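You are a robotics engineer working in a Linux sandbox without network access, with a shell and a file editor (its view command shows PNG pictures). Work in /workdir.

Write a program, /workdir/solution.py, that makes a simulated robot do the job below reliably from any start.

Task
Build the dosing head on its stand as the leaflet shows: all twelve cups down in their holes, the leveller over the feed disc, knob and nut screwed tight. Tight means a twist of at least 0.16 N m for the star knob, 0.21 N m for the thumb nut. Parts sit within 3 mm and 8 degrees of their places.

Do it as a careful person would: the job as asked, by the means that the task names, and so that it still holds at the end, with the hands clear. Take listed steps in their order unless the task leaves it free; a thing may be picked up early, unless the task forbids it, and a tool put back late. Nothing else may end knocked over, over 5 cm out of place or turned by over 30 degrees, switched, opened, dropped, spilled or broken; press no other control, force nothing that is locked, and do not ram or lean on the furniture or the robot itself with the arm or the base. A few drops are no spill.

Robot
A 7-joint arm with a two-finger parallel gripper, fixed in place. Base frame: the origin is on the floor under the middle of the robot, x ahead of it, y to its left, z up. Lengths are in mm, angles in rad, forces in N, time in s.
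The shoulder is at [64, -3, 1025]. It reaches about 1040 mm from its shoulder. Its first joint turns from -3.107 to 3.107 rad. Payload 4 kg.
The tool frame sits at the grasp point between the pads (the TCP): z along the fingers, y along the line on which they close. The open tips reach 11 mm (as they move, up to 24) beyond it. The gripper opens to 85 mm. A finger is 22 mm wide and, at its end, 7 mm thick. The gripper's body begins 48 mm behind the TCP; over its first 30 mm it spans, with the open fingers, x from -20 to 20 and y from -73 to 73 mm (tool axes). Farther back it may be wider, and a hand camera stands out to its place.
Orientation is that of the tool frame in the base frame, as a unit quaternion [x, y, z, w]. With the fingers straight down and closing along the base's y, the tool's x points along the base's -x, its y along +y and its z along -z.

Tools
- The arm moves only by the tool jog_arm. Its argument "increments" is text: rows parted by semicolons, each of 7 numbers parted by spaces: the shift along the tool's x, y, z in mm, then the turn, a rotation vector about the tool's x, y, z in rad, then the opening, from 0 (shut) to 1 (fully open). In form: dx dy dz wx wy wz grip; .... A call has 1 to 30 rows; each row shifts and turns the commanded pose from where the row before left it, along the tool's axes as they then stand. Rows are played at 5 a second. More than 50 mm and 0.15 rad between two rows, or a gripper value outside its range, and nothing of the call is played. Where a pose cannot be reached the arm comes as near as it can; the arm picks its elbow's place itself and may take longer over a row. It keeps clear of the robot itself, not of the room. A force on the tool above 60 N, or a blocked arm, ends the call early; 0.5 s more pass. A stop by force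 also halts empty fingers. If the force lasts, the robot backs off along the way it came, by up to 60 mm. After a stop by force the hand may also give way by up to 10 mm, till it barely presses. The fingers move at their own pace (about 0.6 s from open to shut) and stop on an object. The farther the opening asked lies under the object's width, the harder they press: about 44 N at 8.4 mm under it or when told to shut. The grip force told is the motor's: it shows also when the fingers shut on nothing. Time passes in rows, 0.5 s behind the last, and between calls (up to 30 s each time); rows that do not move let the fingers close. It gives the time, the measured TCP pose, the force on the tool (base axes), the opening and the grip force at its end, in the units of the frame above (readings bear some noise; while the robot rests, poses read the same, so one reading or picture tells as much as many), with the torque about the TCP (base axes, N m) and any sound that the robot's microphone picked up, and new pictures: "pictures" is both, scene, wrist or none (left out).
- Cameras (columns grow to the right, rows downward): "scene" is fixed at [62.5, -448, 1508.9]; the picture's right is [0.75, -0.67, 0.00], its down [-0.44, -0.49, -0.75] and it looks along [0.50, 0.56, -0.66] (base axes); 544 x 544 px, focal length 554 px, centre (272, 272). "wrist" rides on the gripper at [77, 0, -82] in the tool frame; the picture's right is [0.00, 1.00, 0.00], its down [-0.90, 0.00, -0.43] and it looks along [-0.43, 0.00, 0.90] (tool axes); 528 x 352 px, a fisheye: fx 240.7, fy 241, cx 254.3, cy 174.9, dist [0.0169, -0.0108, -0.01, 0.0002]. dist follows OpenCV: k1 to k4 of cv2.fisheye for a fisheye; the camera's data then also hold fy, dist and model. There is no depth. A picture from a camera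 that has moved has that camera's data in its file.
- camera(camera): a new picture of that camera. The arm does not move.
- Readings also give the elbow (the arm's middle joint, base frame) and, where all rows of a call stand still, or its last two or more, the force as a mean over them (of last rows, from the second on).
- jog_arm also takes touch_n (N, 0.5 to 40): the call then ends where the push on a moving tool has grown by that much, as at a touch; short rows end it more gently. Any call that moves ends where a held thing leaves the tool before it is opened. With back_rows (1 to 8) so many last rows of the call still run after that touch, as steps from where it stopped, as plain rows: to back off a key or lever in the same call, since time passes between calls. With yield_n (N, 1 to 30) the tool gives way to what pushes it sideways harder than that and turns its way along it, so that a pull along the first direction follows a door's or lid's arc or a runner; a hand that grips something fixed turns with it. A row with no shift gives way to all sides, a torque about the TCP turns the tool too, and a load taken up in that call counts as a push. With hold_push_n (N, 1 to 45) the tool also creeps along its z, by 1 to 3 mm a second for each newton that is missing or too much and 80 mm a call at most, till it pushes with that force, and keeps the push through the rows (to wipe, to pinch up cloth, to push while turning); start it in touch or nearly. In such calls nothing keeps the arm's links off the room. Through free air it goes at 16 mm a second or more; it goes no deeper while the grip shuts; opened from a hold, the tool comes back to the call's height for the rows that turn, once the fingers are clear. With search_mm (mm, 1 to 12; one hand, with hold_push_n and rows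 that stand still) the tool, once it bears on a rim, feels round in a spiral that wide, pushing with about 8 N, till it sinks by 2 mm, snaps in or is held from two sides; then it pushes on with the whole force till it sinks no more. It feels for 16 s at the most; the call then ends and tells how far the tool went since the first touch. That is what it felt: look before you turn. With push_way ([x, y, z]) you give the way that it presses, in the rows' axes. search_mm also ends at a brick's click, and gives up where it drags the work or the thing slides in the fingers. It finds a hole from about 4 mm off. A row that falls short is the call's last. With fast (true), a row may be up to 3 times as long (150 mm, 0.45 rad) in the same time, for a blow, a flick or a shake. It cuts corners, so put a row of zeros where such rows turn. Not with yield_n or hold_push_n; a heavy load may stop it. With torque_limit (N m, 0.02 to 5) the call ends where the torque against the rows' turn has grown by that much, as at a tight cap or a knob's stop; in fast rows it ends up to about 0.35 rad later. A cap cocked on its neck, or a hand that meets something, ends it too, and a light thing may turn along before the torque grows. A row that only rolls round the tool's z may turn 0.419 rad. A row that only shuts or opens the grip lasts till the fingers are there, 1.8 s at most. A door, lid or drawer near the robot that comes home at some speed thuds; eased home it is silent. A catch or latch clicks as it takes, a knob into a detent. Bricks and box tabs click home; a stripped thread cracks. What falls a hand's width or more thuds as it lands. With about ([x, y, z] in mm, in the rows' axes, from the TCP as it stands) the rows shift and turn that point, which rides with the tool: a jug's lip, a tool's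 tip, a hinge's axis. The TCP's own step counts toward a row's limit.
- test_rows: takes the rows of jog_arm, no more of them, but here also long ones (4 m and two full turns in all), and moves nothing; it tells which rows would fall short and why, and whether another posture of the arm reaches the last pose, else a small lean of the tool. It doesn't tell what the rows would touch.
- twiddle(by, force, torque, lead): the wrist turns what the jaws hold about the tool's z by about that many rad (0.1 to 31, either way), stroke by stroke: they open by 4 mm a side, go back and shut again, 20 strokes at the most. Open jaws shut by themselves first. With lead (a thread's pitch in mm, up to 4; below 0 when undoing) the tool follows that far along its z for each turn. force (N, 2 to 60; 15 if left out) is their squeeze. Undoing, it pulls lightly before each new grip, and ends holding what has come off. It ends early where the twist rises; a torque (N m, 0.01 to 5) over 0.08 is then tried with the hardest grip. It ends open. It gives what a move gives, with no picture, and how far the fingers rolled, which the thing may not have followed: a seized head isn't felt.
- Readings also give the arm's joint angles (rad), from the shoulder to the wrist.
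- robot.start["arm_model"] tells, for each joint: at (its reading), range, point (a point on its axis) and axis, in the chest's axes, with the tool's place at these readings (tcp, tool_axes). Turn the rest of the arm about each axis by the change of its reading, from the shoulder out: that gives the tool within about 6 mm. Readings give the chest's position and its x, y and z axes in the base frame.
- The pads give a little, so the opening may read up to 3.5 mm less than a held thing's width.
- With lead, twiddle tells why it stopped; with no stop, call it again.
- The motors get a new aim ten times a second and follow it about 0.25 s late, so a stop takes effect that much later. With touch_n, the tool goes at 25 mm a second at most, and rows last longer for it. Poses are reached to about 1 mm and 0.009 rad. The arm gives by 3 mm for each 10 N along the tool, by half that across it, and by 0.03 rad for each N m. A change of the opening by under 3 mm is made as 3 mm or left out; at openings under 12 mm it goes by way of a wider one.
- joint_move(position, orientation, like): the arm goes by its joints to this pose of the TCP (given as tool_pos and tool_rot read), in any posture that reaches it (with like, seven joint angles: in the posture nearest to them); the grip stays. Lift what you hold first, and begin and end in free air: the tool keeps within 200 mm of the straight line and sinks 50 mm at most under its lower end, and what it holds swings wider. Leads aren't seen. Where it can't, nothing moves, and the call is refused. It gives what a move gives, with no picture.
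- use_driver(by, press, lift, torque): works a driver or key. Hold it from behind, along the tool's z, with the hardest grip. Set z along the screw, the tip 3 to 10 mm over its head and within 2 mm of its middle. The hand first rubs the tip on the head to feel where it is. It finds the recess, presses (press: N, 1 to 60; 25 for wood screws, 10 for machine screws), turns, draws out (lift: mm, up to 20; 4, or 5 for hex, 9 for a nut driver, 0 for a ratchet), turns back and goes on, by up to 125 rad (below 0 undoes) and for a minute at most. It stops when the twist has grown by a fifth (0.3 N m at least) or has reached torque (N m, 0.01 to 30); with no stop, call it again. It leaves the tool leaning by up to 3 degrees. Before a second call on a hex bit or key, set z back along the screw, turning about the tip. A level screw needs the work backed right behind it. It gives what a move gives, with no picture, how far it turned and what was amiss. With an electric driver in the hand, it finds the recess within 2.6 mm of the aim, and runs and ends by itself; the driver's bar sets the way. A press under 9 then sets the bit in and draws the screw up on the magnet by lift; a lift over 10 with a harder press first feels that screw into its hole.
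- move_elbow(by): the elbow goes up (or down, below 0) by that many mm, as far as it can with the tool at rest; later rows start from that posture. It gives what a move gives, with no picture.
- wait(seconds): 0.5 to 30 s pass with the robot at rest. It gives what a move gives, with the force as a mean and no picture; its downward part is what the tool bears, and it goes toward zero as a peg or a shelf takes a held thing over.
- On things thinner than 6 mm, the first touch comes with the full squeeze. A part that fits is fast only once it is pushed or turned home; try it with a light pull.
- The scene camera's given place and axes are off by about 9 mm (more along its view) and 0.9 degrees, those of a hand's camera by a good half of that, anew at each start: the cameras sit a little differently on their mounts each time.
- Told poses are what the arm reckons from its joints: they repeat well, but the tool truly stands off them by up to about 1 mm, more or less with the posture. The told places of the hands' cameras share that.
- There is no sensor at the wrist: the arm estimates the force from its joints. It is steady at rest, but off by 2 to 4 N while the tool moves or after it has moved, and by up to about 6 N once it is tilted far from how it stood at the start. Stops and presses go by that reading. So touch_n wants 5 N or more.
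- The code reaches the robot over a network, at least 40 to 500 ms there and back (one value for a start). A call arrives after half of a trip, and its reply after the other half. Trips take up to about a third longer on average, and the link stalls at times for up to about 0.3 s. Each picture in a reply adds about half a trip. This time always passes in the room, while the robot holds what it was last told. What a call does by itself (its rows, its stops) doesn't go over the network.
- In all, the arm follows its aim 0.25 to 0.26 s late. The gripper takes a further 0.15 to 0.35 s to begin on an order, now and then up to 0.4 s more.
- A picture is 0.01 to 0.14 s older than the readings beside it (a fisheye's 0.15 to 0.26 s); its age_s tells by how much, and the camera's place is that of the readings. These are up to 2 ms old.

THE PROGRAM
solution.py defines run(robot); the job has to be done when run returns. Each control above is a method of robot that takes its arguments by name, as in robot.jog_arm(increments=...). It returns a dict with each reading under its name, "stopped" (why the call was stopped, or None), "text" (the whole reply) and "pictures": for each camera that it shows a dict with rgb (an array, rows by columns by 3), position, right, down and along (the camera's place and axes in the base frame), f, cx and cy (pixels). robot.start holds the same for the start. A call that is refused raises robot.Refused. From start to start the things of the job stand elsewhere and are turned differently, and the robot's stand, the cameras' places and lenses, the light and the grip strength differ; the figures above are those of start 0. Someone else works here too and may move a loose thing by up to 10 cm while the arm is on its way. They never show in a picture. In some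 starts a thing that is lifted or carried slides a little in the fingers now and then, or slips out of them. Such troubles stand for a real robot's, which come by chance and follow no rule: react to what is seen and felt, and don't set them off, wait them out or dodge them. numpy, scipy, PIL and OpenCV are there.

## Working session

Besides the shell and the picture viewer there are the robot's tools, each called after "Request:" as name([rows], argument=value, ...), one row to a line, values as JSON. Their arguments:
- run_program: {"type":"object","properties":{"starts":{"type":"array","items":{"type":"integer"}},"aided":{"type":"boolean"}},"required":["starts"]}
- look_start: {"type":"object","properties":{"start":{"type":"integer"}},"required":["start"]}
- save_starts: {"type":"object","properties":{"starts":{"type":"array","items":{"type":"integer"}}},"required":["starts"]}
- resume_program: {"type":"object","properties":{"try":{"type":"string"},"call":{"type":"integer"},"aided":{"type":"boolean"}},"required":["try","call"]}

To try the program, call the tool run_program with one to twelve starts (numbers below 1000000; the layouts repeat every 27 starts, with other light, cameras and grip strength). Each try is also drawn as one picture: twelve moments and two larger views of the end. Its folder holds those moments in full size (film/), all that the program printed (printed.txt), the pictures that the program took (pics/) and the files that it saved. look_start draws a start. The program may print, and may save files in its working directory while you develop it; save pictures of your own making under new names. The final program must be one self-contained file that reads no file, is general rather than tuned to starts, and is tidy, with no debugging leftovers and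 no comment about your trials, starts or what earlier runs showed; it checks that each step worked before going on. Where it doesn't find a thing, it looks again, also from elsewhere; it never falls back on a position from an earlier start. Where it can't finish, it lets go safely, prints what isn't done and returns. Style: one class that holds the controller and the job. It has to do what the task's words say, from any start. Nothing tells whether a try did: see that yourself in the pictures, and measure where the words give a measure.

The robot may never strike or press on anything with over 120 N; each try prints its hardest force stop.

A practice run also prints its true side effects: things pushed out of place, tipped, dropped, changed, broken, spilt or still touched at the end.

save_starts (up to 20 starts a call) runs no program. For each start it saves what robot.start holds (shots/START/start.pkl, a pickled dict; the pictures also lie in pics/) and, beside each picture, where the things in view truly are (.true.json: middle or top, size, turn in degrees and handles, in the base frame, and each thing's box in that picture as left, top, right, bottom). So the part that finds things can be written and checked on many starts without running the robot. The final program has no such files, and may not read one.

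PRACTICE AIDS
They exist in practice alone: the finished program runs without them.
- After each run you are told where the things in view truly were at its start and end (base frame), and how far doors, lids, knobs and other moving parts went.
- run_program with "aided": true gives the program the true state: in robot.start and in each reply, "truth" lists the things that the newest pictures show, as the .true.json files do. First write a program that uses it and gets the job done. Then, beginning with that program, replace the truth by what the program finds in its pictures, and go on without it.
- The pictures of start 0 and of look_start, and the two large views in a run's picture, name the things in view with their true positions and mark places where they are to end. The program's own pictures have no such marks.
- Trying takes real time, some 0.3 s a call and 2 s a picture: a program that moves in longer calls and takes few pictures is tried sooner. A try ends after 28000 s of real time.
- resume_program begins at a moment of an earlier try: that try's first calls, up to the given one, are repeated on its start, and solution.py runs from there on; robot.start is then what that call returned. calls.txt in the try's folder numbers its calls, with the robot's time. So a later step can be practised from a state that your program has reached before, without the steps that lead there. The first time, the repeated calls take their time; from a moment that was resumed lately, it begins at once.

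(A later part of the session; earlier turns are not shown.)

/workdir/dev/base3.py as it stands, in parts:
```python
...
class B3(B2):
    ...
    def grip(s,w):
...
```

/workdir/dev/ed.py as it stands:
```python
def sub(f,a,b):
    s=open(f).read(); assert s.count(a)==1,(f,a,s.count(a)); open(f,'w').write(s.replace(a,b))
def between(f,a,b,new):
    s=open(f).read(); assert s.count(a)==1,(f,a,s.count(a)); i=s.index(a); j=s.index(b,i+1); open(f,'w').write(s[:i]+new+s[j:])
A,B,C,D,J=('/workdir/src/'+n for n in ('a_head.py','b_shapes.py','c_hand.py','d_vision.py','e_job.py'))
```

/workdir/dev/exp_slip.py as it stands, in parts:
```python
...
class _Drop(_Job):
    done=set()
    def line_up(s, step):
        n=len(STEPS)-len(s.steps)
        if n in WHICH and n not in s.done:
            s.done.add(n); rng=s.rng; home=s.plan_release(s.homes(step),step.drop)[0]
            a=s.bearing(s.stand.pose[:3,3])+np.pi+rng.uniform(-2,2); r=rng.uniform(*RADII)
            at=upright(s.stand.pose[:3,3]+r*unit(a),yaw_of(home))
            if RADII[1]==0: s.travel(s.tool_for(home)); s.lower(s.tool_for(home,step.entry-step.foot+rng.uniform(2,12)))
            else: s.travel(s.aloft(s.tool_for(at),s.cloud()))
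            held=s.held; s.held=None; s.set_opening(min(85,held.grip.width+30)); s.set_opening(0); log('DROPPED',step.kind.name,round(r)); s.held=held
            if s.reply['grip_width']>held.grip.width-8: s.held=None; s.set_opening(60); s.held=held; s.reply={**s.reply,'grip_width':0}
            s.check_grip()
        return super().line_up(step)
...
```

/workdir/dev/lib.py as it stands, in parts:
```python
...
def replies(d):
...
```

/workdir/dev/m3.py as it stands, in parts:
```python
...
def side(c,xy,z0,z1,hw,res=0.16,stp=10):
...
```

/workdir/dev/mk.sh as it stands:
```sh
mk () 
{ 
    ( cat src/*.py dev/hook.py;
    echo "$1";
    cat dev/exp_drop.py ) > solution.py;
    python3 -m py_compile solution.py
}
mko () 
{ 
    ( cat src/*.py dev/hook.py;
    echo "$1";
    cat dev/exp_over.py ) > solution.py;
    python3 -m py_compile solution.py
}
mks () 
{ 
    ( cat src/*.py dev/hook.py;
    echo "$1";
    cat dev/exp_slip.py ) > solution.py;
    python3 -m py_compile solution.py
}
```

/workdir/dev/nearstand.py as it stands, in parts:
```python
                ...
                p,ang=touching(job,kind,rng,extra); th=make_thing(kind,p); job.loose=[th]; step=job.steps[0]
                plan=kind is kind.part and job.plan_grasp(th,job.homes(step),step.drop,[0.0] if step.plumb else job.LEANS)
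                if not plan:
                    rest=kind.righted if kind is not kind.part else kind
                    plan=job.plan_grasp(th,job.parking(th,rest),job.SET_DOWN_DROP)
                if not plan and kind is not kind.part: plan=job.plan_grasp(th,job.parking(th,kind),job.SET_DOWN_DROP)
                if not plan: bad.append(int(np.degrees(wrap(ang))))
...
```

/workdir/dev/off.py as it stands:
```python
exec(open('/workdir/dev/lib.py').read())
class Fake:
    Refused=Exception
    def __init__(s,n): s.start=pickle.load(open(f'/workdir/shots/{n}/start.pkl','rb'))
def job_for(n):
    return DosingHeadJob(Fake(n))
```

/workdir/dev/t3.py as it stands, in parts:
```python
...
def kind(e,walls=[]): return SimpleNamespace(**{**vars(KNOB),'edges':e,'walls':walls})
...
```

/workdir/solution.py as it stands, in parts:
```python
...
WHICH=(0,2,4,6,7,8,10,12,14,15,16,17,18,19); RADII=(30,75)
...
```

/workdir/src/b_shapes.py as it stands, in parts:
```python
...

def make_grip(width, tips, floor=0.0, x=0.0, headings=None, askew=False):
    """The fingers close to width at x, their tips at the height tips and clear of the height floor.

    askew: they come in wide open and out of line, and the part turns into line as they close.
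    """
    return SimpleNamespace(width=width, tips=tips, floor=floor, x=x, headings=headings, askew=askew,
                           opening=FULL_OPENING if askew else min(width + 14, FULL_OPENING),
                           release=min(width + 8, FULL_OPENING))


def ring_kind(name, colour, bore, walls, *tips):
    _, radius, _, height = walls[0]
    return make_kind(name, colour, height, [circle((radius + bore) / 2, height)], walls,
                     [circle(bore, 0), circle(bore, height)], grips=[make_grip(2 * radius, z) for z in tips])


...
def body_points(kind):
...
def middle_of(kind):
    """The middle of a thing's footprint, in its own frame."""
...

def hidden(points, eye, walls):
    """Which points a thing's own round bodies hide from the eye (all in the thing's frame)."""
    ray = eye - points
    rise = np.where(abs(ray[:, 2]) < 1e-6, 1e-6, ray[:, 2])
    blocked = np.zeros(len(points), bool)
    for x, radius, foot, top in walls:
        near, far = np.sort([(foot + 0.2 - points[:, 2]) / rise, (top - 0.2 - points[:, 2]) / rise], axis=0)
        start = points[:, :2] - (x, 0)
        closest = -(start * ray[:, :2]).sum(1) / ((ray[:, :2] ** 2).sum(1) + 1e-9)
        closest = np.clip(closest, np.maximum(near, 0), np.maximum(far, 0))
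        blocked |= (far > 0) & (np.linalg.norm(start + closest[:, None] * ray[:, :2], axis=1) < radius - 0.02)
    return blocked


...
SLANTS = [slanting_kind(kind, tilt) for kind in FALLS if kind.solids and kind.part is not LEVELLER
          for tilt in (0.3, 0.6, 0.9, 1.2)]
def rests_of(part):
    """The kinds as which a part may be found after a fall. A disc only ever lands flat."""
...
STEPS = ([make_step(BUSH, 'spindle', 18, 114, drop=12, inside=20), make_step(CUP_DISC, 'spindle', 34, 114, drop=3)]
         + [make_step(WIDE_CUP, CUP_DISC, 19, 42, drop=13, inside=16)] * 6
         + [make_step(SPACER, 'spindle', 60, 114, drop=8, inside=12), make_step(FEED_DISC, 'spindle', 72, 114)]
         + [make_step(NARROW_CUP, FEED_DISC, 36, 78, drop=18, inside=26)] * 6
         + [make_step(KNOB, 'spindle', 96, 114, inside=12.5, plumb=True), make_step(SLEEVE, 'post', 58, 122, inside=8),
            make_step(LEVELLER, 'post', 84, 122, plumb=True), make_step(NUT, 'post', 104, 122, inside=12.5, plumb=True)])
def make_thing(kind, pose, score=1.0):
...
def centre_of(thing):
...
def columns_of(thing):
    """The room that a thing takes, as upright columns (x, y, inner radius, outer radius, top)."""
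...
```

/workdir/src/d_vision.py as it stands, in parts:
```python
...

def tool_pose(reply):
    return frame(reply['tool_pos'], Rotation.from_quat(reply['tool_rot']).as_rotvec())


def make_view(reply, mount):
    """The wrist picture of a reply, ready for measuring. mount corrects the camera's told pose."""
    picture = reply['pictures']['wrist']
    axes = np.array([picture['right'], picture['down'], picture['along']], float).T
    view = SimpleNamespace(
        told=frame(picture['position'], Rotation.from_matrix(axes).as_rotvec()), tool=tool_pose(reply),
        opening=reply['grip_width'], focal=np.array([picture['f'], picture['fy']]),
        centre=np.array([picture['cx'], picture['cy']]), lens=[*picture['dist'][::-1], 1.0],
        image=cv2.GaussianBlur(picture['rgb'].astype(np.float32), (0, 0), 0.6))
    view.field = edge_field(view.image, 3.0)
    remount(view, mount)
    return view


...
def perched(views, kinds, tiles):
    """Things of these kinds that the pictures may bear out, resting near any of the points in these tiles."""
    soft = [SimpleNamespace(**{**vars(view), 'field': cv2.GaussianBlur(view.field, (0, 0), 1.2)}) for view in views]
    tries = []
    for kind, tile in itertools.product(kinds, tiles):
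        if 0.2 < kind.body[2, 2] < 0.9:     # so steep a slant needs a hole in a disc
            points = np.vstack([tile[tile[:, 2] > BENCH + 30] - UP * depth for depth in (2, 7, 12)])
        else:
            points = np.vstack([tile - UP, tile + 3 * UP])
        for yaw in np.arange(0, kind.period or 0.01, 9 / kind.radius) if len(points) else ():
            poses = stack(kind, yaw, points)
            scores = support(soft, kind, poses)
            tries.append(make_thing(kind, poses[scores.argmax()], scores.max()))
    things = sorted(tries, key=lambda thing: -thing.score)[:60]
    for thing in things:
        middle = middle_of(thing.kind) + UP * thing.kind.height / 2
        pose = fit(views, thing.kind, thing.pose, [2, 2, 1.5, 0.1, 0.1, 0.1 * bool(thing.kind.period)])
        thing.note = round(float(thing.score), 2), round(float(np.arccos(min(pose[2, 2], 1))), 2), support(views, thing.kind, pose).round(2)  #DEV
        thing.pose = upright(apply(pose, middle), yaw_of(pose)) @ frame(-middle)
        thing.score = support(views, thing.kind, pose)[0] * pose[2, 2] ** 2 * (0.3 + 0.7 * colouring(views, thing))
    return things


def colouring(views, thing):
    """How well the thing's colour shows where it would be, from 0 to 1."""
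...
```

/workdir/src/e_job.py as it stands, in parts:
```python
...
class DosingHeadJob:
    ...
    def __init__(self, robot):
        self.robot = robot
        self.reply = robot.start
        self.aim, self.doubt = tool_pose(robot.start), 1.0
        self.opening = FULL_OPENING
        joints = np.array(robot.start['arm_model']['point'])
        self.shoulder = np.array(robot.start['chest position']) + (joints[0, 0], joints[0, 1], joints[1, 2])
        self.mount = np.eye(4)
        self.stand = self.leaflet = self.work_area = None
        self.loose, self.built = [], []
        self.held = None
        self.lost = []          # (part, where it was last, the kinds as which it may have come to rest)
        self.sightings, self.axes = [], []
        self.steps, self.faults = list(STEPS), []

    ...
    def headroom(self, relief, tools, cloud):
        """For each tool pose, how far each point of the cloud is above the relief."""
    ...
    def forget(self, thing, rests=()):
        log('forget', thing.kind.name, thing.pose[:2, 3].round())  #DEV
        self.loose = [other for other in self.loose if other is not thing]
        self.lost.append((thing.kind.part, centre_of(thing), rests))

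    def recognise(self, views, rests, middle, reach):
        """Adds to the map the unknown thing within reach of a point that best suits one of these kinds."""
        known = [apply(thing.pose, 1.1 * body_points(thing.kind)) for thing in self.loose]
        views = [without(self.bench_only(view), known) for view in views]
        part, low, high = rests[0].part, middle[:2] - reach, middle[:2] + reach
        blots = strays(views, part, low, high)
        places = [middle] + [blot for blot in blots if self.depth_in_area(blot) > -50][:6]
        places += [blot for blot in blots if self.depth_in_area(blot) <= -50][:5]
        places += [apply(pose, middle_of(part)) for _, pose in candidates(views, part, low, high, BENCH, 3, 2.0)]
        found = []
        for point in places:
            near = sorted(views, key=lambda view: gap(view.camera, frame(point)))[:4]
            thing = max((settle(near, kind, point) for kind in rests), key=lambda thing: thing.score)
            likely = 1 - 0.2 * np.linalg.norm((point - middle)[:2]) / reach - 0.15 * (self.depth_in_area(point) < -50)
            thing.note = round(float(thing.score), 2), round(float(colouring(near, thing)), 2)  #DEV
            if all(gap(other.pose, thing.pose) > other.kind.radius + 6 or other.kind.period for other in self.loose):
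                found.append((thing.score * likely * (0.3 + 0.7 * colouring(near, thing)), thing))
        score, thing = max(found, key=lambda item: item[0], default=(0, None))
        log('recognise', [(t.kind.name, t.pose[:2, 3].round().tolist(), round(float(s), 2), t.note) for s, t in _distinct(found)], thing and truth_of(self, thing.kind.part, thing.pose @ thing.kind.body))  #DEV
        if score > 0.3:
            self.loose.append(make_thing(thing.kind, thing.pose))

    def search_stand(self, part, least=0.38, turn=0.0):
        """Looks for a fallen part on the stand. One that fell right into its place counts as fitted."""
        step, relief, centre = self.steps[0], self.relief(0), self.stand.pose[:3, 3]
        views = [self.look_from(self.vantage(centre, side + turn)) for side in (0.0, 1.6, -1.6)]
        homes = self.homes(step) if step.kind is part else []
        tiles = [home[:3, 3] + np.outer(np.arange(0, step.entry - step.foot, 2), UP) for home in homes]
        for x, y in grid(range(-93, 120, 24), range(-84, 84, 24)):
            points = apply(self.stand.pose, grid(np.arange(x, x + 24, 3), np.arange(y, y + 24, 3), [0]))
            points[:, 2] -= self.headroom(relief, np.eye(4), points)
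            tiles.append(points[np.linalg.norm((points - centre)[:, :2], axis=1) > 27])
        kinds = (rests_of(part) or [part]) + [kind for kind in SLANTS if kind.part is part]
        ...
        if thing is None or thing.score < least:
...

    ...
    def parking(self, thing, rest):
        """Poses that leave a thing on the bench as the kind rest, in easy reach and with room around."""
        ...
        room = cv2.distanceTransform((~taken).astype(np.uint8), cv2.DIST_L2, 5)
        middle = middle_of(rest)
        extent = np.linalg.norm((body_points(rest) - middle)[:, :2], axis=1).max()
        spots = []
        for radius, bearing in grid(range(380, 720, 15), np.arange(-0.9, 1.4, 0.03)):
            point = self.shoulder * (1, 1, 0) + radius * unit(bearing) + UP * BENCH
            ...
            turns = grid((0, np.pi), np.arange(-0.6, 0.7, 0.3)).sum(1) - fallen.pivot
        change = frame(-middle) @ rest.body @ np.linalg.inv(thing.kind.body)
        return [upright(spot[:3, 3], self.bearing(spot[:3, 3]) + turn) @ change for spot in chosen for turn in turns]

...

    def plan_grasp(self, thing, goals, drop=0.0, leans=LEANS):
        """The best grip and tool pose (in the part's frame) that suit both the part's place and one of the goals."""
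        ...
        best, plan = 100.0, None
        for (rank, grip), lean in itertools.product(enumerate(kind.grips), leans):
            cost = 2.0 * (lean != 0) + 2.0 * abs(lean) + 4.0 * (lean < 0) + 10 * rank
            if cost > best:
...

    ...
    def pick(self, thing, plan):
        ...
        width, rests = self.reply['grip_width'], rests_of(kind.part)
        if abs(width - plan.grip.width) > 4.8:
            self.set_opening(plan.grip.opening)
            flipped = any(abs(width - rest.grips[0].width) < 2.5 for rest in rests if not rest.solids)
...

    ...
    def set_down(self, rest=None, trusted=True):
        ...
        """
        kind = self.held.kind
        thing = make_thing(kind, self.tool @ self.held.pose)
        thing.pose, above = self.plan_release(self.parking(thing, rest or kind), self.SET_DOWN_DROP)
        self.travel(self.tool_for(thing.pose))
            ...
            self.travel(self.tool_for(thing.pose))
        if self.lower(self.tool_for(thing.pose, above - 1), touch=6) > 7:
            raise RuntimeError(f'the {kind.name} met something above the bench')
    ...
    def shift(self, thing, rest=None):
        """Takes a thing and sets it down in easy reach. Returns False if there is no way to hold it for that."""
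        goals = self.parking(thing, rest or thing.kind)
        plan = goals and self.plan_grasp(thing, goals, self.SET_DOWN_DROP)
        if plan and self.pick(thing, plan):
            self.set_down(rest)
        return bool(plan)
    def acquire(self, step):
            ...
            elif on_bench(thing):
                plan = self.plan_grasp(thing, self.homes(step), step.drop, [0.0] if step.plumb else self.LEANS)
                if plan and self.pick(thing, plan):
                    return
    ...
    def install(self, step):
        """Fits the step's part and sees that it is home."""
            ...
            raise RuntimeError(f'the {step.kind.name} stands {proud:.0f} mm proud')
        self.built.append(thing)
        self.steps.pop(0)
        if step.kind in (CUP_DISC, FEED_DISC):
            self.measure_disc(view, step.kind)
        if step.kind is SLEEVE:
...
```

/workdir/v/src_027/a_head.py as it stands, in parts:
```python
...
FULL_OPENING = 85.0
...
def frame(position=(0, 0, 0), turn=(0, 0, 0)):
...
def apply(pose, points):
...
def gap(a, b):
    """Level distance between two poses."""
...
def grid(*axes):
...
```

```bash
cd /workdir && awk '/DROPPED/{f=1} f' runs/030_start25/log.txt | grep -vE '^  \[pic|^seen|^route|^release|^close|^entry|^lowered' | cut -c1-290 | head -120
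```

```text
DROPPED thrust bush 73
SETBACK the thrust bush slipped out of the fingers
recognise [('toppled thrust bush', [591.0, 125.0], 0.1, (0.33, 0.06)), ('toppled thrust bush', [322.0, 289.0], 0.06, (0.3, 0.02)), ('toppled thrust bush', [322.0, 336.0], 0.06, (0.29, 0.0))] true-believed [ -2.  146.3  10. ] tilt 180
perched [('thrust bush', [-26.0, 11.0, 17.0], 0.63, (0.65, 0.03, array([0.75]))), ('slanting thrust bush', [-26.0, 10.0, 13.0], 0.62, (0.58, 0.15, array([0.77]))), ('toppled thrust bush', [-27.0, 12.0, 14.0], 0.47, (0.48, 0.02, array([0.6])))] true-believed [0.4 0.3 1.2] tilt 180
plan thrust bush 7.4 (-0.3, 32, 4)
sure thrust bush 0.09
forget thrust bush [587. 271.]
recognise [('toppled thrust bush', [515.0, 222.0], 0.11, (0.35, 0.06)), ('toppled thrust bush', [613.0, 108.0], 0.09, (0.29, 0.07)), ('toppled thrust bush', [323.0, 185.0], 0.06, (0.27, 0.04))] 
perched [('thrust bush', [-11.0, 38.0, 17.0], 0.63, (0.69, 0.02, array([0.79]))), ('slanting thrust bush', [-11.0, 38.0, 14.0], 0.58, (0.62, 0.17, array([0.78]))), ('toppled thrust bush', [-13.0, 40.0, 15.0], 0.47, (0.6, 0.01, array([0.64])))] 
plan thrust bush 1.8 (0.0, 32, 4)
sure thrust bush 0.93
grasp [ 0.26  0.48 23.49] [-0.11  0.17 23.49] [0.91] 30.8
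hold [0.77] 0.78 [-0.03  0.01  0.38] 0.8 [-1.54 -1.02 -1.17] [0.02 0.01] true-believed [0.5 0.2 0.4] tilt 180 0.72 
plan thrust bush 13.4 (0.48, 32, 4)
sure thrust bush 0.95
grasp [-5.75 -0.22 24.4 ] [-5.64  0.13 24.46] [0.93] 31.2
hold [0.89] 0.9 [-0.06 -0.    0.15] 0.9 [-1.36  0.27 -0.69] [ 0.05 -0.01] true-believed [ 0.4  0.2 -0.4] tilt 180 -0.25 
proud [0. 0. 0. 0.] 0.45 0.45 true-believed [-0.1  0.3  0. ] tilt 180
STEP cup disc 312.6
plan cup disc 8.7 (0.3, 32, 12)
sure cup disc 0.89
grasp [-2.69  0.31 23.88] [-2.78 -0.15 23.85] [0.92] 31.6
hold [0.92] 0.91 [-0.16 -0.01  0.14] 0.91 [-0.28 -0.02  0.18] [ 0.01 -0.  ] true-believed [ 0.8 -0.1 -0.1] tilt 0 -0.53 
proud [ 0.  0. -1.  0.] 0.86 0.86 true-believed [0.9 0.3 0. ] tilt 0
disc [614.42 259.87] -30.3 [0.84]
STEP wide cup 344.3
plan wide cup 9.9 (0.56, 38, 17)
sure wide cup 0.8
grasp [-5.59 -0.48 22.9 ] [-6.24  0.41 22.47] [0.75] 37.7
DROPPED wide cup 45
SETBACK the wide cup slipped out of the fingers
recognise [('upturned wide cup', [680.0, 105.0], 0.38, (0.45, 0.88)), ('toppled wide cup', [513.0, 230.0], 0.23, (0.27, 0.9)), ('toppled wide cup', [823.0, 12.0], 0.11, (0.19, 0.92))] true-believed [-36.9 110.1  36.2] tilt 49
forget narrow cup [636. 117.]
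plan upturned wide cup 100.0 None
plan upturned wide cup 0.5 (0.0, 31, 13)
sure upturned wide cup 0.07
forget upturned wide cup [678. 108.]
recognise [('toppled wide cup', [679.0, 98.0], 0.37, (0.4, 0.88)), ('toppled wide cup', [628.0, 119.0], 0.25, (0.29, 0.88)), ('toppled wide cup', [447.0, -64.0], 0.23, (0.33, 0.83))] true-believed [-36.2 117.3  32.3] tilt 49
plan toppled wide cup 100.0 None
plan toppled wide cup 13.6 (0.1, 35, 15.5)
sure toppled wide cup 0.1
forget toppled wide cup [677.  96.]
recognise [('toppled wide cup', [688.0, 88.0], 0.38, (0.44, 0.81)), ('toppled wide cup', [445.0, -76.0], 0.26, (0.37, 0.85)), ('toppled wide cup', [625.0, 120.0], 0.2, (0.23, 0.88))] true-believed [-44.9 126.6  32.3] tilt 49
plan toppled wide cup 100.0 None
plan toppled wide cup 13.5 (0.1, 35, 15.5)
sure toppled wide cup -0.04
forget toppled wide cup [685.  88.]
recognise [('toppled wide cup', [688.0, 88.0], 0.4, (0.47, 0.79)), ('toppled wide cup', [569.0, -42.0], 0.2, (0.25, 0.91)), ('toppled wide cup', [758.0, 332.0], 0.18, (0.29, 0.94))] true-believed [-44.6 126.6  32.3] tilt 49
plan toppled wide cup 100.0 None
plan toppled wide cup 13.6 (0.1, 35, 15.5)
sure toppled wide cup -0.07
forget toppled wide cup [685.  91.]
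recognise [('toppled wide cup', [686.0, 93.0], 0.41, (0.44, 0.89)), ('toppled wide cup', [598.0, -98.0], 0.22, (0.3, 0.78)), ('toppled wide cup', [614.0, 109.0], 0.21, (0.24, 0.91))] true-believed [-43.4 122.5  32.3] tilt 49
plan toppled wide cup 100.0 None
plan toppled wide cup 13.6 (0.1, 35, 15.5)
sure toppled wide cup -0.0
forget toppled wide cup [683.  96.]
recognise [('toppled wide cup', [691.0, 85.0], 0.38, (0.48, 0.7)), ('toppled wide cup', [443.0, -76.0], 0.21, (0.3, 0.85)), ('toppled wide cup', [758.0, 335.0], 0.19, (0.3, 0.94))] true-believed [-47.9 129.8  32.3] tilt 49
plan toppled wide cup 100.0 None
plan toppled wide cup 13.7 (0.1, 35, 15.5)
sure toppled wide cup -0.15
forget toppled wide cup [689.  88.]
recognise [('toppled wide cup', [618.0, -99.0], 0.24, (0.33, 0.78)), ('toppled wide cup', [698.0, 78.0], 0.22, (0.45, 0.26)), ('toppled wide cup', [628.0, 112.0], 0.2, (0.23, 0.87))] true-believed [ 25.2 313.9  32.3] tilt 49
perched [('slanting wide cup', [30.0, -43.0, 33.0], 0.4, (0.4, 0.03, array([0.43]))), ('upturned wide cup', [-27.0, -45.0, 15.0], 0.3, (0.57, 0.07, array([0.66]))), ('upturned wide cup', [26.0, 46.0, 15.0], 0.29, (0.58, 0.04, array([0.64])))] true-believed [-1.1 -2.1 -4.3] tilt 49
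plan slanting wide cup 100.0 None
plan slanting wide cup 100.0 None
forget slanting wide cup [644. 217.]
SETBACK the slanting wide cup cannot be gripped where it is
recognise [('toppled wide cup', [513.0, 230.0], 0.26, (0.31, 0.89)), ('toppled wide cup', [630.0, 121.0], 0.22, (0.26, 0.86)), ('toppled wide cup', [397.0, 259.0], 0.17, (0.23, 0.88))] true-believed [130.4 -14.8  32.3] tilt 49
perched [('upturned wide cup', [-27.0, -45.0, 15.0], 0.29, (0.56, 0.07, array([0.66]))), ('upturned wide cup', [26.0, 46.0, 15.0], 0.29, (0.58, 0.05, array([0.64]))), ('upturned wide cup', [-26.0, 45.0, 16.0], 0.28, (0.57, 0.05, array([0.63])))] true-believed [55.2  0.  21.2] tilt 49
plan wide cup 9.6 (0.56, 38, 17)
sure wide cup 0.75
grasp [-4.46  0.92 22.4 ] [-4.83  0.12 22.15] [0.72] 37.7
hold [0.75] 0.78 [-0.02  0.01  2.71] 0.79 [ 2.95 -1.39  2.93] [-0.12  0.05] true-believed [ 0.   0.4 -2.8] tilt 0 -0.39 
disc [614.33 259.9 ] -30.1 [0.74]
proud [-1.  1.  2.  0.] 0.86 0.86 true-believed [-0.3  1.   0.2] tilt 0
STEP wide cup 803.1
plan wide cup 9.2 (0.3, 38, 17)
sure wide cup 0.84
grasp [-3.38  0.2  22.72] [-3.42  0.02 22.71] [0.6] 37.7
hold [0.81] 0.82 [0.02 0.02 0.23] 0.82 [-0.25  1.01  0.21] [ 0.02 -0.04] true-believed [-0.3 -0.3  0.2] tilt 0 -1.05 
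disc [614.48 259.81] -31.8 [0.76]
proud [0. 0. 0. 0.] 0.95 0.95 true-believed [0.1 0.4 0.2] tilt 0
STEP wide cup 834.6
plan wide cup 8.2 (0.2, 38, 17)
sure wide cup 0.73
grasp [-2.23 -0.09 22.8 ] [-2.3   0.25 22.79] [0.67] 37.2
DROPPED wide cup 64
SETBACK the wide cup slipped out of the fingers
recognise [('toppled wide cup', [792.0, 77.0], 0.41, (0.62, 0.93)), ('toppled wide cup', [537.0, 214.0], 0.24, (0.28, 0.88)), ('toppled wide cup', [627.0, 120.0], 0.22, (0.26, 0.88))] true-believed [0.8 0.1 0.3] tilt 81
perched [('slanting wide cup', [27.0, -47.0, 28.0], 0.59, (0.39, 0.09, array([0.67]))), ('slanting wide cup', [-24.0, 41.0, 33.0], 0.3, (0.46, 0.05, array([0.48]))), ('upturned wide cup', [-27.0, -45.0, 15.0], 0.29, (0.54, 0.05, array([0.65])))] true-believed [ 0.2 -0.2  0.9] tilt 40
plan slanting wide cup 100.0 None
plan slanting wide cup 100.0 None
forget slanting wide cup [642. 213.]
SETBACK the slanting wide cup cannot be gripped where it is
recognise [('toppled wide cup', [536.0, 210.0], 0.27, (0.32, 0.88)), ('toppled wide cup', [700.0, 331.0], 0.18, (0.21, 0.94)), ('toppled wide cup', [631.0, 120.0], 0.17, (0.24, 0.71))] true-believed [25.7 51.3 15.3] tilt 0
perched [('slanting wide cup', [27.0, -47.0, 27.0], 0.62, (0.4, 0.08, array([0.69]))), ('slanting wide cup', [-24.0, 41.0, 33.0], 0.29, (0.46, 0.07, array([0.48]))), ('upturned wide cup', [27.0, 45.0, 15.0], 0.29, (0.57, 0.04, array([0.64])))] true-believed [ 0.2 -0.   1.2] tilt 40
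plan slanting wide cup 100.0 None
plan slanting wide cup 100.0 None
forget slanting wide cup [642. 213.]
SETBACK the slanting wide cup cannot be gripped where it is
recognise [('toppled wide cup', [537.0, 211.0], 0.26, (0.32, 0.88)), ('toppled wide cup', [626.0, 121.0], 0.21, (0.24, 0.88)), ('toppled wide cup', [508.0, 312.0], 0.16, (0.19, 0.92))] true-believed [25.2 50.  15.3] tilt 0
perched [('slanting wide cup', [27.0, -47.0, 28.0], 0.6, (0.39, 0.07, array([0.67]))), ('slanting wide cup', [-52.0, 4.0, 34.0], 0.33, (0.39, 0.13, array([0.5]))), ('slanting wide cup', [-24.0, 41.0, 34.0], 0.3, (0.46, 0.07, array([0.49])))] true-believed [0.3 0.1 0.8] tilt 40
plan slanting wide cup 100.0 None
plan slanting wide cup 100.0 None
forget slanting wide cup [642. 213.]
SETBACK the slanting wide cup cannot be gripped where it is
recognise [('toppled wide cup', [536.0, 211.0], 0.26, (0.31, 0.9)), ('toppled wide cup', [559.0, 84.0], 0.21, (0.25, 0.93)), ('toppled wide cup', [629.0, 122.0], 0.16, (0.21, 0.77))] true-believed [25.6 50.3 15.3] tilt 0
perched [('slanting wide cup', [27.0, -47.0, 27.0], 0.59, (0.48, 0.09, array([0.66]))), ('slanting wide cup', [-21.0, 45.0, 33.0], 0.32, (0.42, 0.04, array([0.45]))), ('upturned wide cup', [27.0, 45.0, 15.0], 0.29, (0.58, 0.05, array([0.64])))] true-believed [0.2 0.1 1.4] tilt 40
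plan slanting wide cup 100.0 None
plan slanting wide cup 100.0 None
forget slanting wide cup [642. 213.]
SETBACK the slanting wide cup cannot be gripped where it is
recognise [('toppled wide cup', [536.0, 211.0], 0.27, (0.32, 0.89)), ('toppled wide cup', [578.0, 103.0], 0.21, (0.24, 0.94)), ('toppled wide cup', [624.0, 120.0], 0.18, (0.21, 0.88))] true-believed [25.7 50.1 15.3] tilt 0
perched [('slanting wide cup', [27.0, -47.0, 28.0], 0.58, (0.48, 0.08, array([0.65]))), ('slanting wide cup', [-24.0, 46.0, 32.0], 0.3, (0.43, 0.01, array([0.44]))), ('upturned wide cup', [27.0, 45.0, 15.0], 0.29, (0.58, 0.03, array([0.64])))] true-believed [0.1 0.  1. ] tilt 40
plan slanting wide cup 100.0 None
plan slanting wide cup 100.0 None
forget slanting wide cup [642. 213.]
SETBACK the slanting wide cup cannot be gripped where it is
recognise [('toppled wide cup', [537.0, 209.0], 0.26, (0.32, 0.89)), ('toppled wide cup', [631.0, 121.0], 0.21, (0.24, 0.87)), ('toppled wide cup', [688.0, 246.0], 0.18, (0.21, 0.92))] true-believed [24.7 51.9 15.3] tilt 0
```

```bash
cd /workdir && python3 - <<'E'
exec(open('dev/ed.py').read())
between(B,"def make_grip(","def ring_kind(",'''def make_grip(width, tips, floor=0.0, x=0.0, headings=None, askew=False, rough=None):
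    """The fingers close to width at x, their tips at the height tips and clear of the height floor.

    askew: they come in wide open and out of line, and the part turns into line as they close
    rough: they come in at this opening and take the part however it turns, at that width or more
    """
    return SimpleNamespace(width=width, tips=tips, floor=floor, x=x, headings=headings, askew=askew, rough=rough,
                           opening=min(rough or width + (FULL_OPENING if askew else 14), FULL_OPENING),
                           release=min(rough or width + 8, FULL_OPENING))


''')
sub(B,'''def hidden(points, eye, walls):''','''def extent_of(kind):
    """How far a thing's footprint reaches from its middle."""
    return np.linalg.norm((body_points(kind) - middle_of(kind))[:, :2], axis=1).max()


def rough_grips(kind):
    """The last resorts for moving a thing that is small enough: round its middle, from any side."""
    heights = [z for z in kind.height / 2 + np.array([-4, 0, 4]) if z > 2 and extent_of(kind) < 50]
    return [make_grip(16, tips, x=middle_of(kind)[0], rough=2 * extent_of(kind) + 6) for tips in heights]


def hidden(points, eye, walls):''')
sub(J,'''        middle = middle_of(rest)
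        extent = np.linalg.norm((body_points(rest) - middle)[:, :2], axis=1).max()
        spots = []
''','''        extent, spots = extent_of(rest), []
''')
sub(J,"change = frame(-middle) @ rest.body","change = frame(-middle_of(rest)) @ rest.body")
sub(J,'''    def plan_grasp(self, thing, goals, drop=0.0, leans=LEANS):''','''    def plan_grasp(self, thing, grips, goals, drop=0.0, leans=LEANS):''')
sub(J,"itertools.product(enumerate(kind.grips), leans):","itertools.product(enumerate(grips), leans):")
sub(J,"4.0 * (lean < 0) + 10 * rank","4.0 * (lean < 0) + 8 * rank")
sub(J,'''        goals = self.parking(thing, rest or thing.kind)
        plan = goals and self.plan_grasp(thing, goals, self.SET_DOWN_DROP)
''','''        goals = self.parking(thing, rest or thing.kind)
        grips = thing.kind.grips + ([] if rest else rough_grips(thing.kind))
        plan = goals and self.plan_grasp(thing, grips, goals, self.SET_DOWN_DROP)
''')
sub(J,'''                plan = self.plan_grasp(thing, self.homes(step), step.drop, [0.0] if step.plumb else self.LEANS)
''','''                leans = [0.0] if step.plumb else self.LEANS
                plan = self.plan_grasp(thing, step.kind.grips, self.homes(step), step.drop, leans)
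''')
sub(J,"        if abs(width - plan.grip.width) > 4.8:\n","        if not -4.8 < width - plan.grip.width < (FULL_OPENING if plan.grip.rough else 4.8):\n")
sub(J,'''        kind = self.held.kind
        thing = make_thing(kind, self.tool @ self.held.pose)
''','''        kind, trusted = self.held.kind, trusted and not self.held.grip.rough
        thing = make_thing(kind, self.tool @ self.held.pose)
''')
sub(J,"touch=6) > 7:","touch=6) > 11:")
sub(J,'''            if all(gap(other.pose, thing.pose) > other.kind.radius + 6 or other.kind.period for other in self.loose):
''','''            if self.apart(thing):
''')
sub(J,'''    def recognise(self''','''    def apart(self, thing):
        """Whether a thing's middle is clear of all the loose things."""
        x, y, z = centre_of(thing)
        columns = [column for other in self.loose for column in columns_of(other)]
        return all(np.hypot(x - column[0], y - column[1]) > column[3] + 8 or z > column[4] for column in columns)

    def recognise(self''')
between(J,"        homes = self.homes(step) if step.kind is part else []","        thing = max(found",'''        tiles = []
        for x, y in grid(range(-93, 120, 24), range(-84, 84, 24)):
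            points = apply(self.stand.pose, grid(np.arange(x, x + 24, 3), np.arange(y, y + 24, 3), [0]))
            points[:, 2] -= self.headroom(relief, np.eye(4), points)
            tiles.append(points[np.linalg.norm((points - centre)[:, :2], axis=1) > 27])
        found = perched(views, rests_of(part) + [kind for kind in SLANTS if kind.part is part], tiles)
        homes = self.homes(step) if step.kind is part else []
        found += perched(views, [part], [home[:3, 3] + grid([0], [0], range(step.entry - step.foot)) for home in homes])
        found = [thing for thing in found if self.apart(thing)]
''')
sub(D,"for depth in (2, 7, 12)]","for depth in (1, 6, 11, 16)]")
sub(D,'''            tries.append(make_thing(kind, poses[scores.argmax()], scores.max()))
    things = sorted(tries, key=lambda thing: -thing.score)[:60]
''','''            tries.append(make_thing(kind, poses[scores.argmax()], scores.max()))
    things = sorted(tries, key=lambda thing: -thing.score * (0.3 + 0.7 * colouring(views, thing)))[:60]
''')
s=open('dev/nearstand.py').read()
s=s.replace("job.plan_grasp(th,job.homes","job.plan_grasp(th,kind.grips,job.homes").replace("job.plan_grasp(th,job.parking(th,rest)","job.plan_grasp(th,kind.grips,job.parking(th,rest)").replace("if not plan and kind is not kind.part: plan=job.plan_grasp(th,job.parking(th,kind)","if not plan: plan=job.plan_grasp(th,kind.grips+rough_grips(kind),job.parking(th,kind)")
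open('dev/nearstand.py','w').write(s)
E
(timeout 560 python3 dev/nearstand.py runs/027_start26 24 cup bush > /tmp/n1.txt 2>&1 & timeout 560 python3 dev/nearstand.py runs/027_start26 24 knob nut sleeve leveller > /tmp/n2.txt 2>&1; wait); cat /tmp/n1.txt /tmp/n2.txt; source dev/mk.sh;  mks "WHICH=(2,4,6,7,8,10,12,14,15,16,17,18,19); RADII=(30,75)"
```

```text
toppled thrust bush [[], []] 38s
toppled wide cup [[], []] 40s
upturned wide cup [[], []] 30s
toppled narrow cup [[], []] 43s
upturned narrow cup [[14], []] 23s
cup disc [[], []] 18s
thrust bush [[], []] 17s
narrow cup [[-13, 14], []] 21s
wide cup [[], []] 14s
toppled post sleeve [[-13, 14], []] 62s
toppled thumb nut [[-13, 14, 73], []] 59s
upturned thumb nut [[-13, 14], []] 31s
toppled star knob [[14], []] 49s
upturned star knob [[14], []] 23s
toppled leveller [[], []] 37s
upturned leveller [[-13], []] 39s
leveller [[-13], []] 27s
star knob [[-13, 14], []] 27s
post sleeve [[-13, 14], []] 16s
thumb nut [[-13, 14], []] 10s
```

Request:
run_program(starts=[25], aided=true)

```text
start 25: the program ran to its end; ended at 4948 s after 2118 calls; force stops 0; side effects: none; picture: runs/031_start25/film.png
truly, at the start (base frame, mm): thrust bush middle [495.0, 92.0, 748.0], turned -22.0 degrees; cup disc middle [635.0, 492.0, 753.0], turned -93.0 degrees; wide cup middle [676.0, 612.0, 754.0], turned 3.0 degrees; wide cup middle [486.0, 581.0, 754.0], turned -64.0 degrees; wide cup middle [408.0, 665.0, 754.0], turned 73.0 degrees; wide cup middle [456.0, 365.0, 754.0], turned 40.0 degrees; wide cup middle [500.0, 491.0, 754.0], turned 95.0 degrees; wide cup middle [563.0, 676.0, 754.0], turned -119.0 degrees; dose spacer middle [388.0, 415.0, 746.0], turned -147.0 degrees; feed disc middle [649.0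, 30.0, 752.0], turned -108.0 degrees; narrow cup middle [513.0, -75.0, 763.0], turned 88.0 degrees; narrow cup middle [396.0, 152.0, 763.0], turned -126.0 degrees; narrow cup middle [418.0, 212.0, 763.0], turned 117.0 degrees; narrow cup middle [523.0, 270.0, 763.0], turned -105.0 degrees; narrow cup middle [446.0, -113.0, 763.0], turned -149.0 degrees; narrow cup middle [434.0, -39.0, 763.0], turned -42.0 degrees
truly, at the end (base frame, mm): cup disc middle [615.0, 260.0, 787.0], turned -90.0 degrees; wide cup middle [642.0, 215.0, 773.0], turned 122.0 degrees; wide cup middle [589.0, 215.0, 773.0], turned -4.0 degrees; wide cup middle [563.0, 260.0, 773.0], turned 142.0 degrees; feed disc middle [615.0, 260.0, 824.0], turned -90.0 degrees; narrow cup middle [640.0, 305.0, 799.0], turned 129.0 degrees; narrow cup middle [641.0, 215.0, 799.0], turned -54.0 degrees; narrow cup middle [563.0, 261.0, 799.0], turned 51.0 degrees; narrow cup middle [588.0, 215.0, 799.0], turned -26.0 degrees; narrow cup middle [667.0, 260.0, 799.0], turned -108.0 degrees; narrow cup middle [589.0, 305.0, 799.0], turned -85.0 degrees; post sleeve middle [615.0, 163.0, 811.0], turned 165.0 degrees; leaf leveller middle [615.0, 190.0, 835.0], turned -90.0 degrees; star knob middle [615.0, 260.0, 848.0], turned 60.0 degrees; thumb nut middle [615.0, 163.0, 854.0], turned 73.0 degrees
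Setback: the wide cup slipped out of the fingers.
Setback: the wide cup could not be taken.
Setback: the wide cup could not be taken.
Setback: the wide cup slipped out of the fingers.
Setback: the wide cup slipped out of the fingers.
Setback: the wide cup slipped out of the fingers.
Setback: the dose spacer slipped out of the fingers.
Setback: the narrow cup slipped out of the fingers.
Setback: the narrow cup slipped out of the fingers.
Setback: the narrow cup slipped out of the fingers.
Setback: the narrow cup slipped out of the fingers.
Setback: the star knob slipped out of the fingers.
Setback: the post sleeve slipped out of the fingers.
Setback: the leveller slipped out of the fingers.
Setback: the thumb nut slipped out of the fingers.
The dosing head is built.
```

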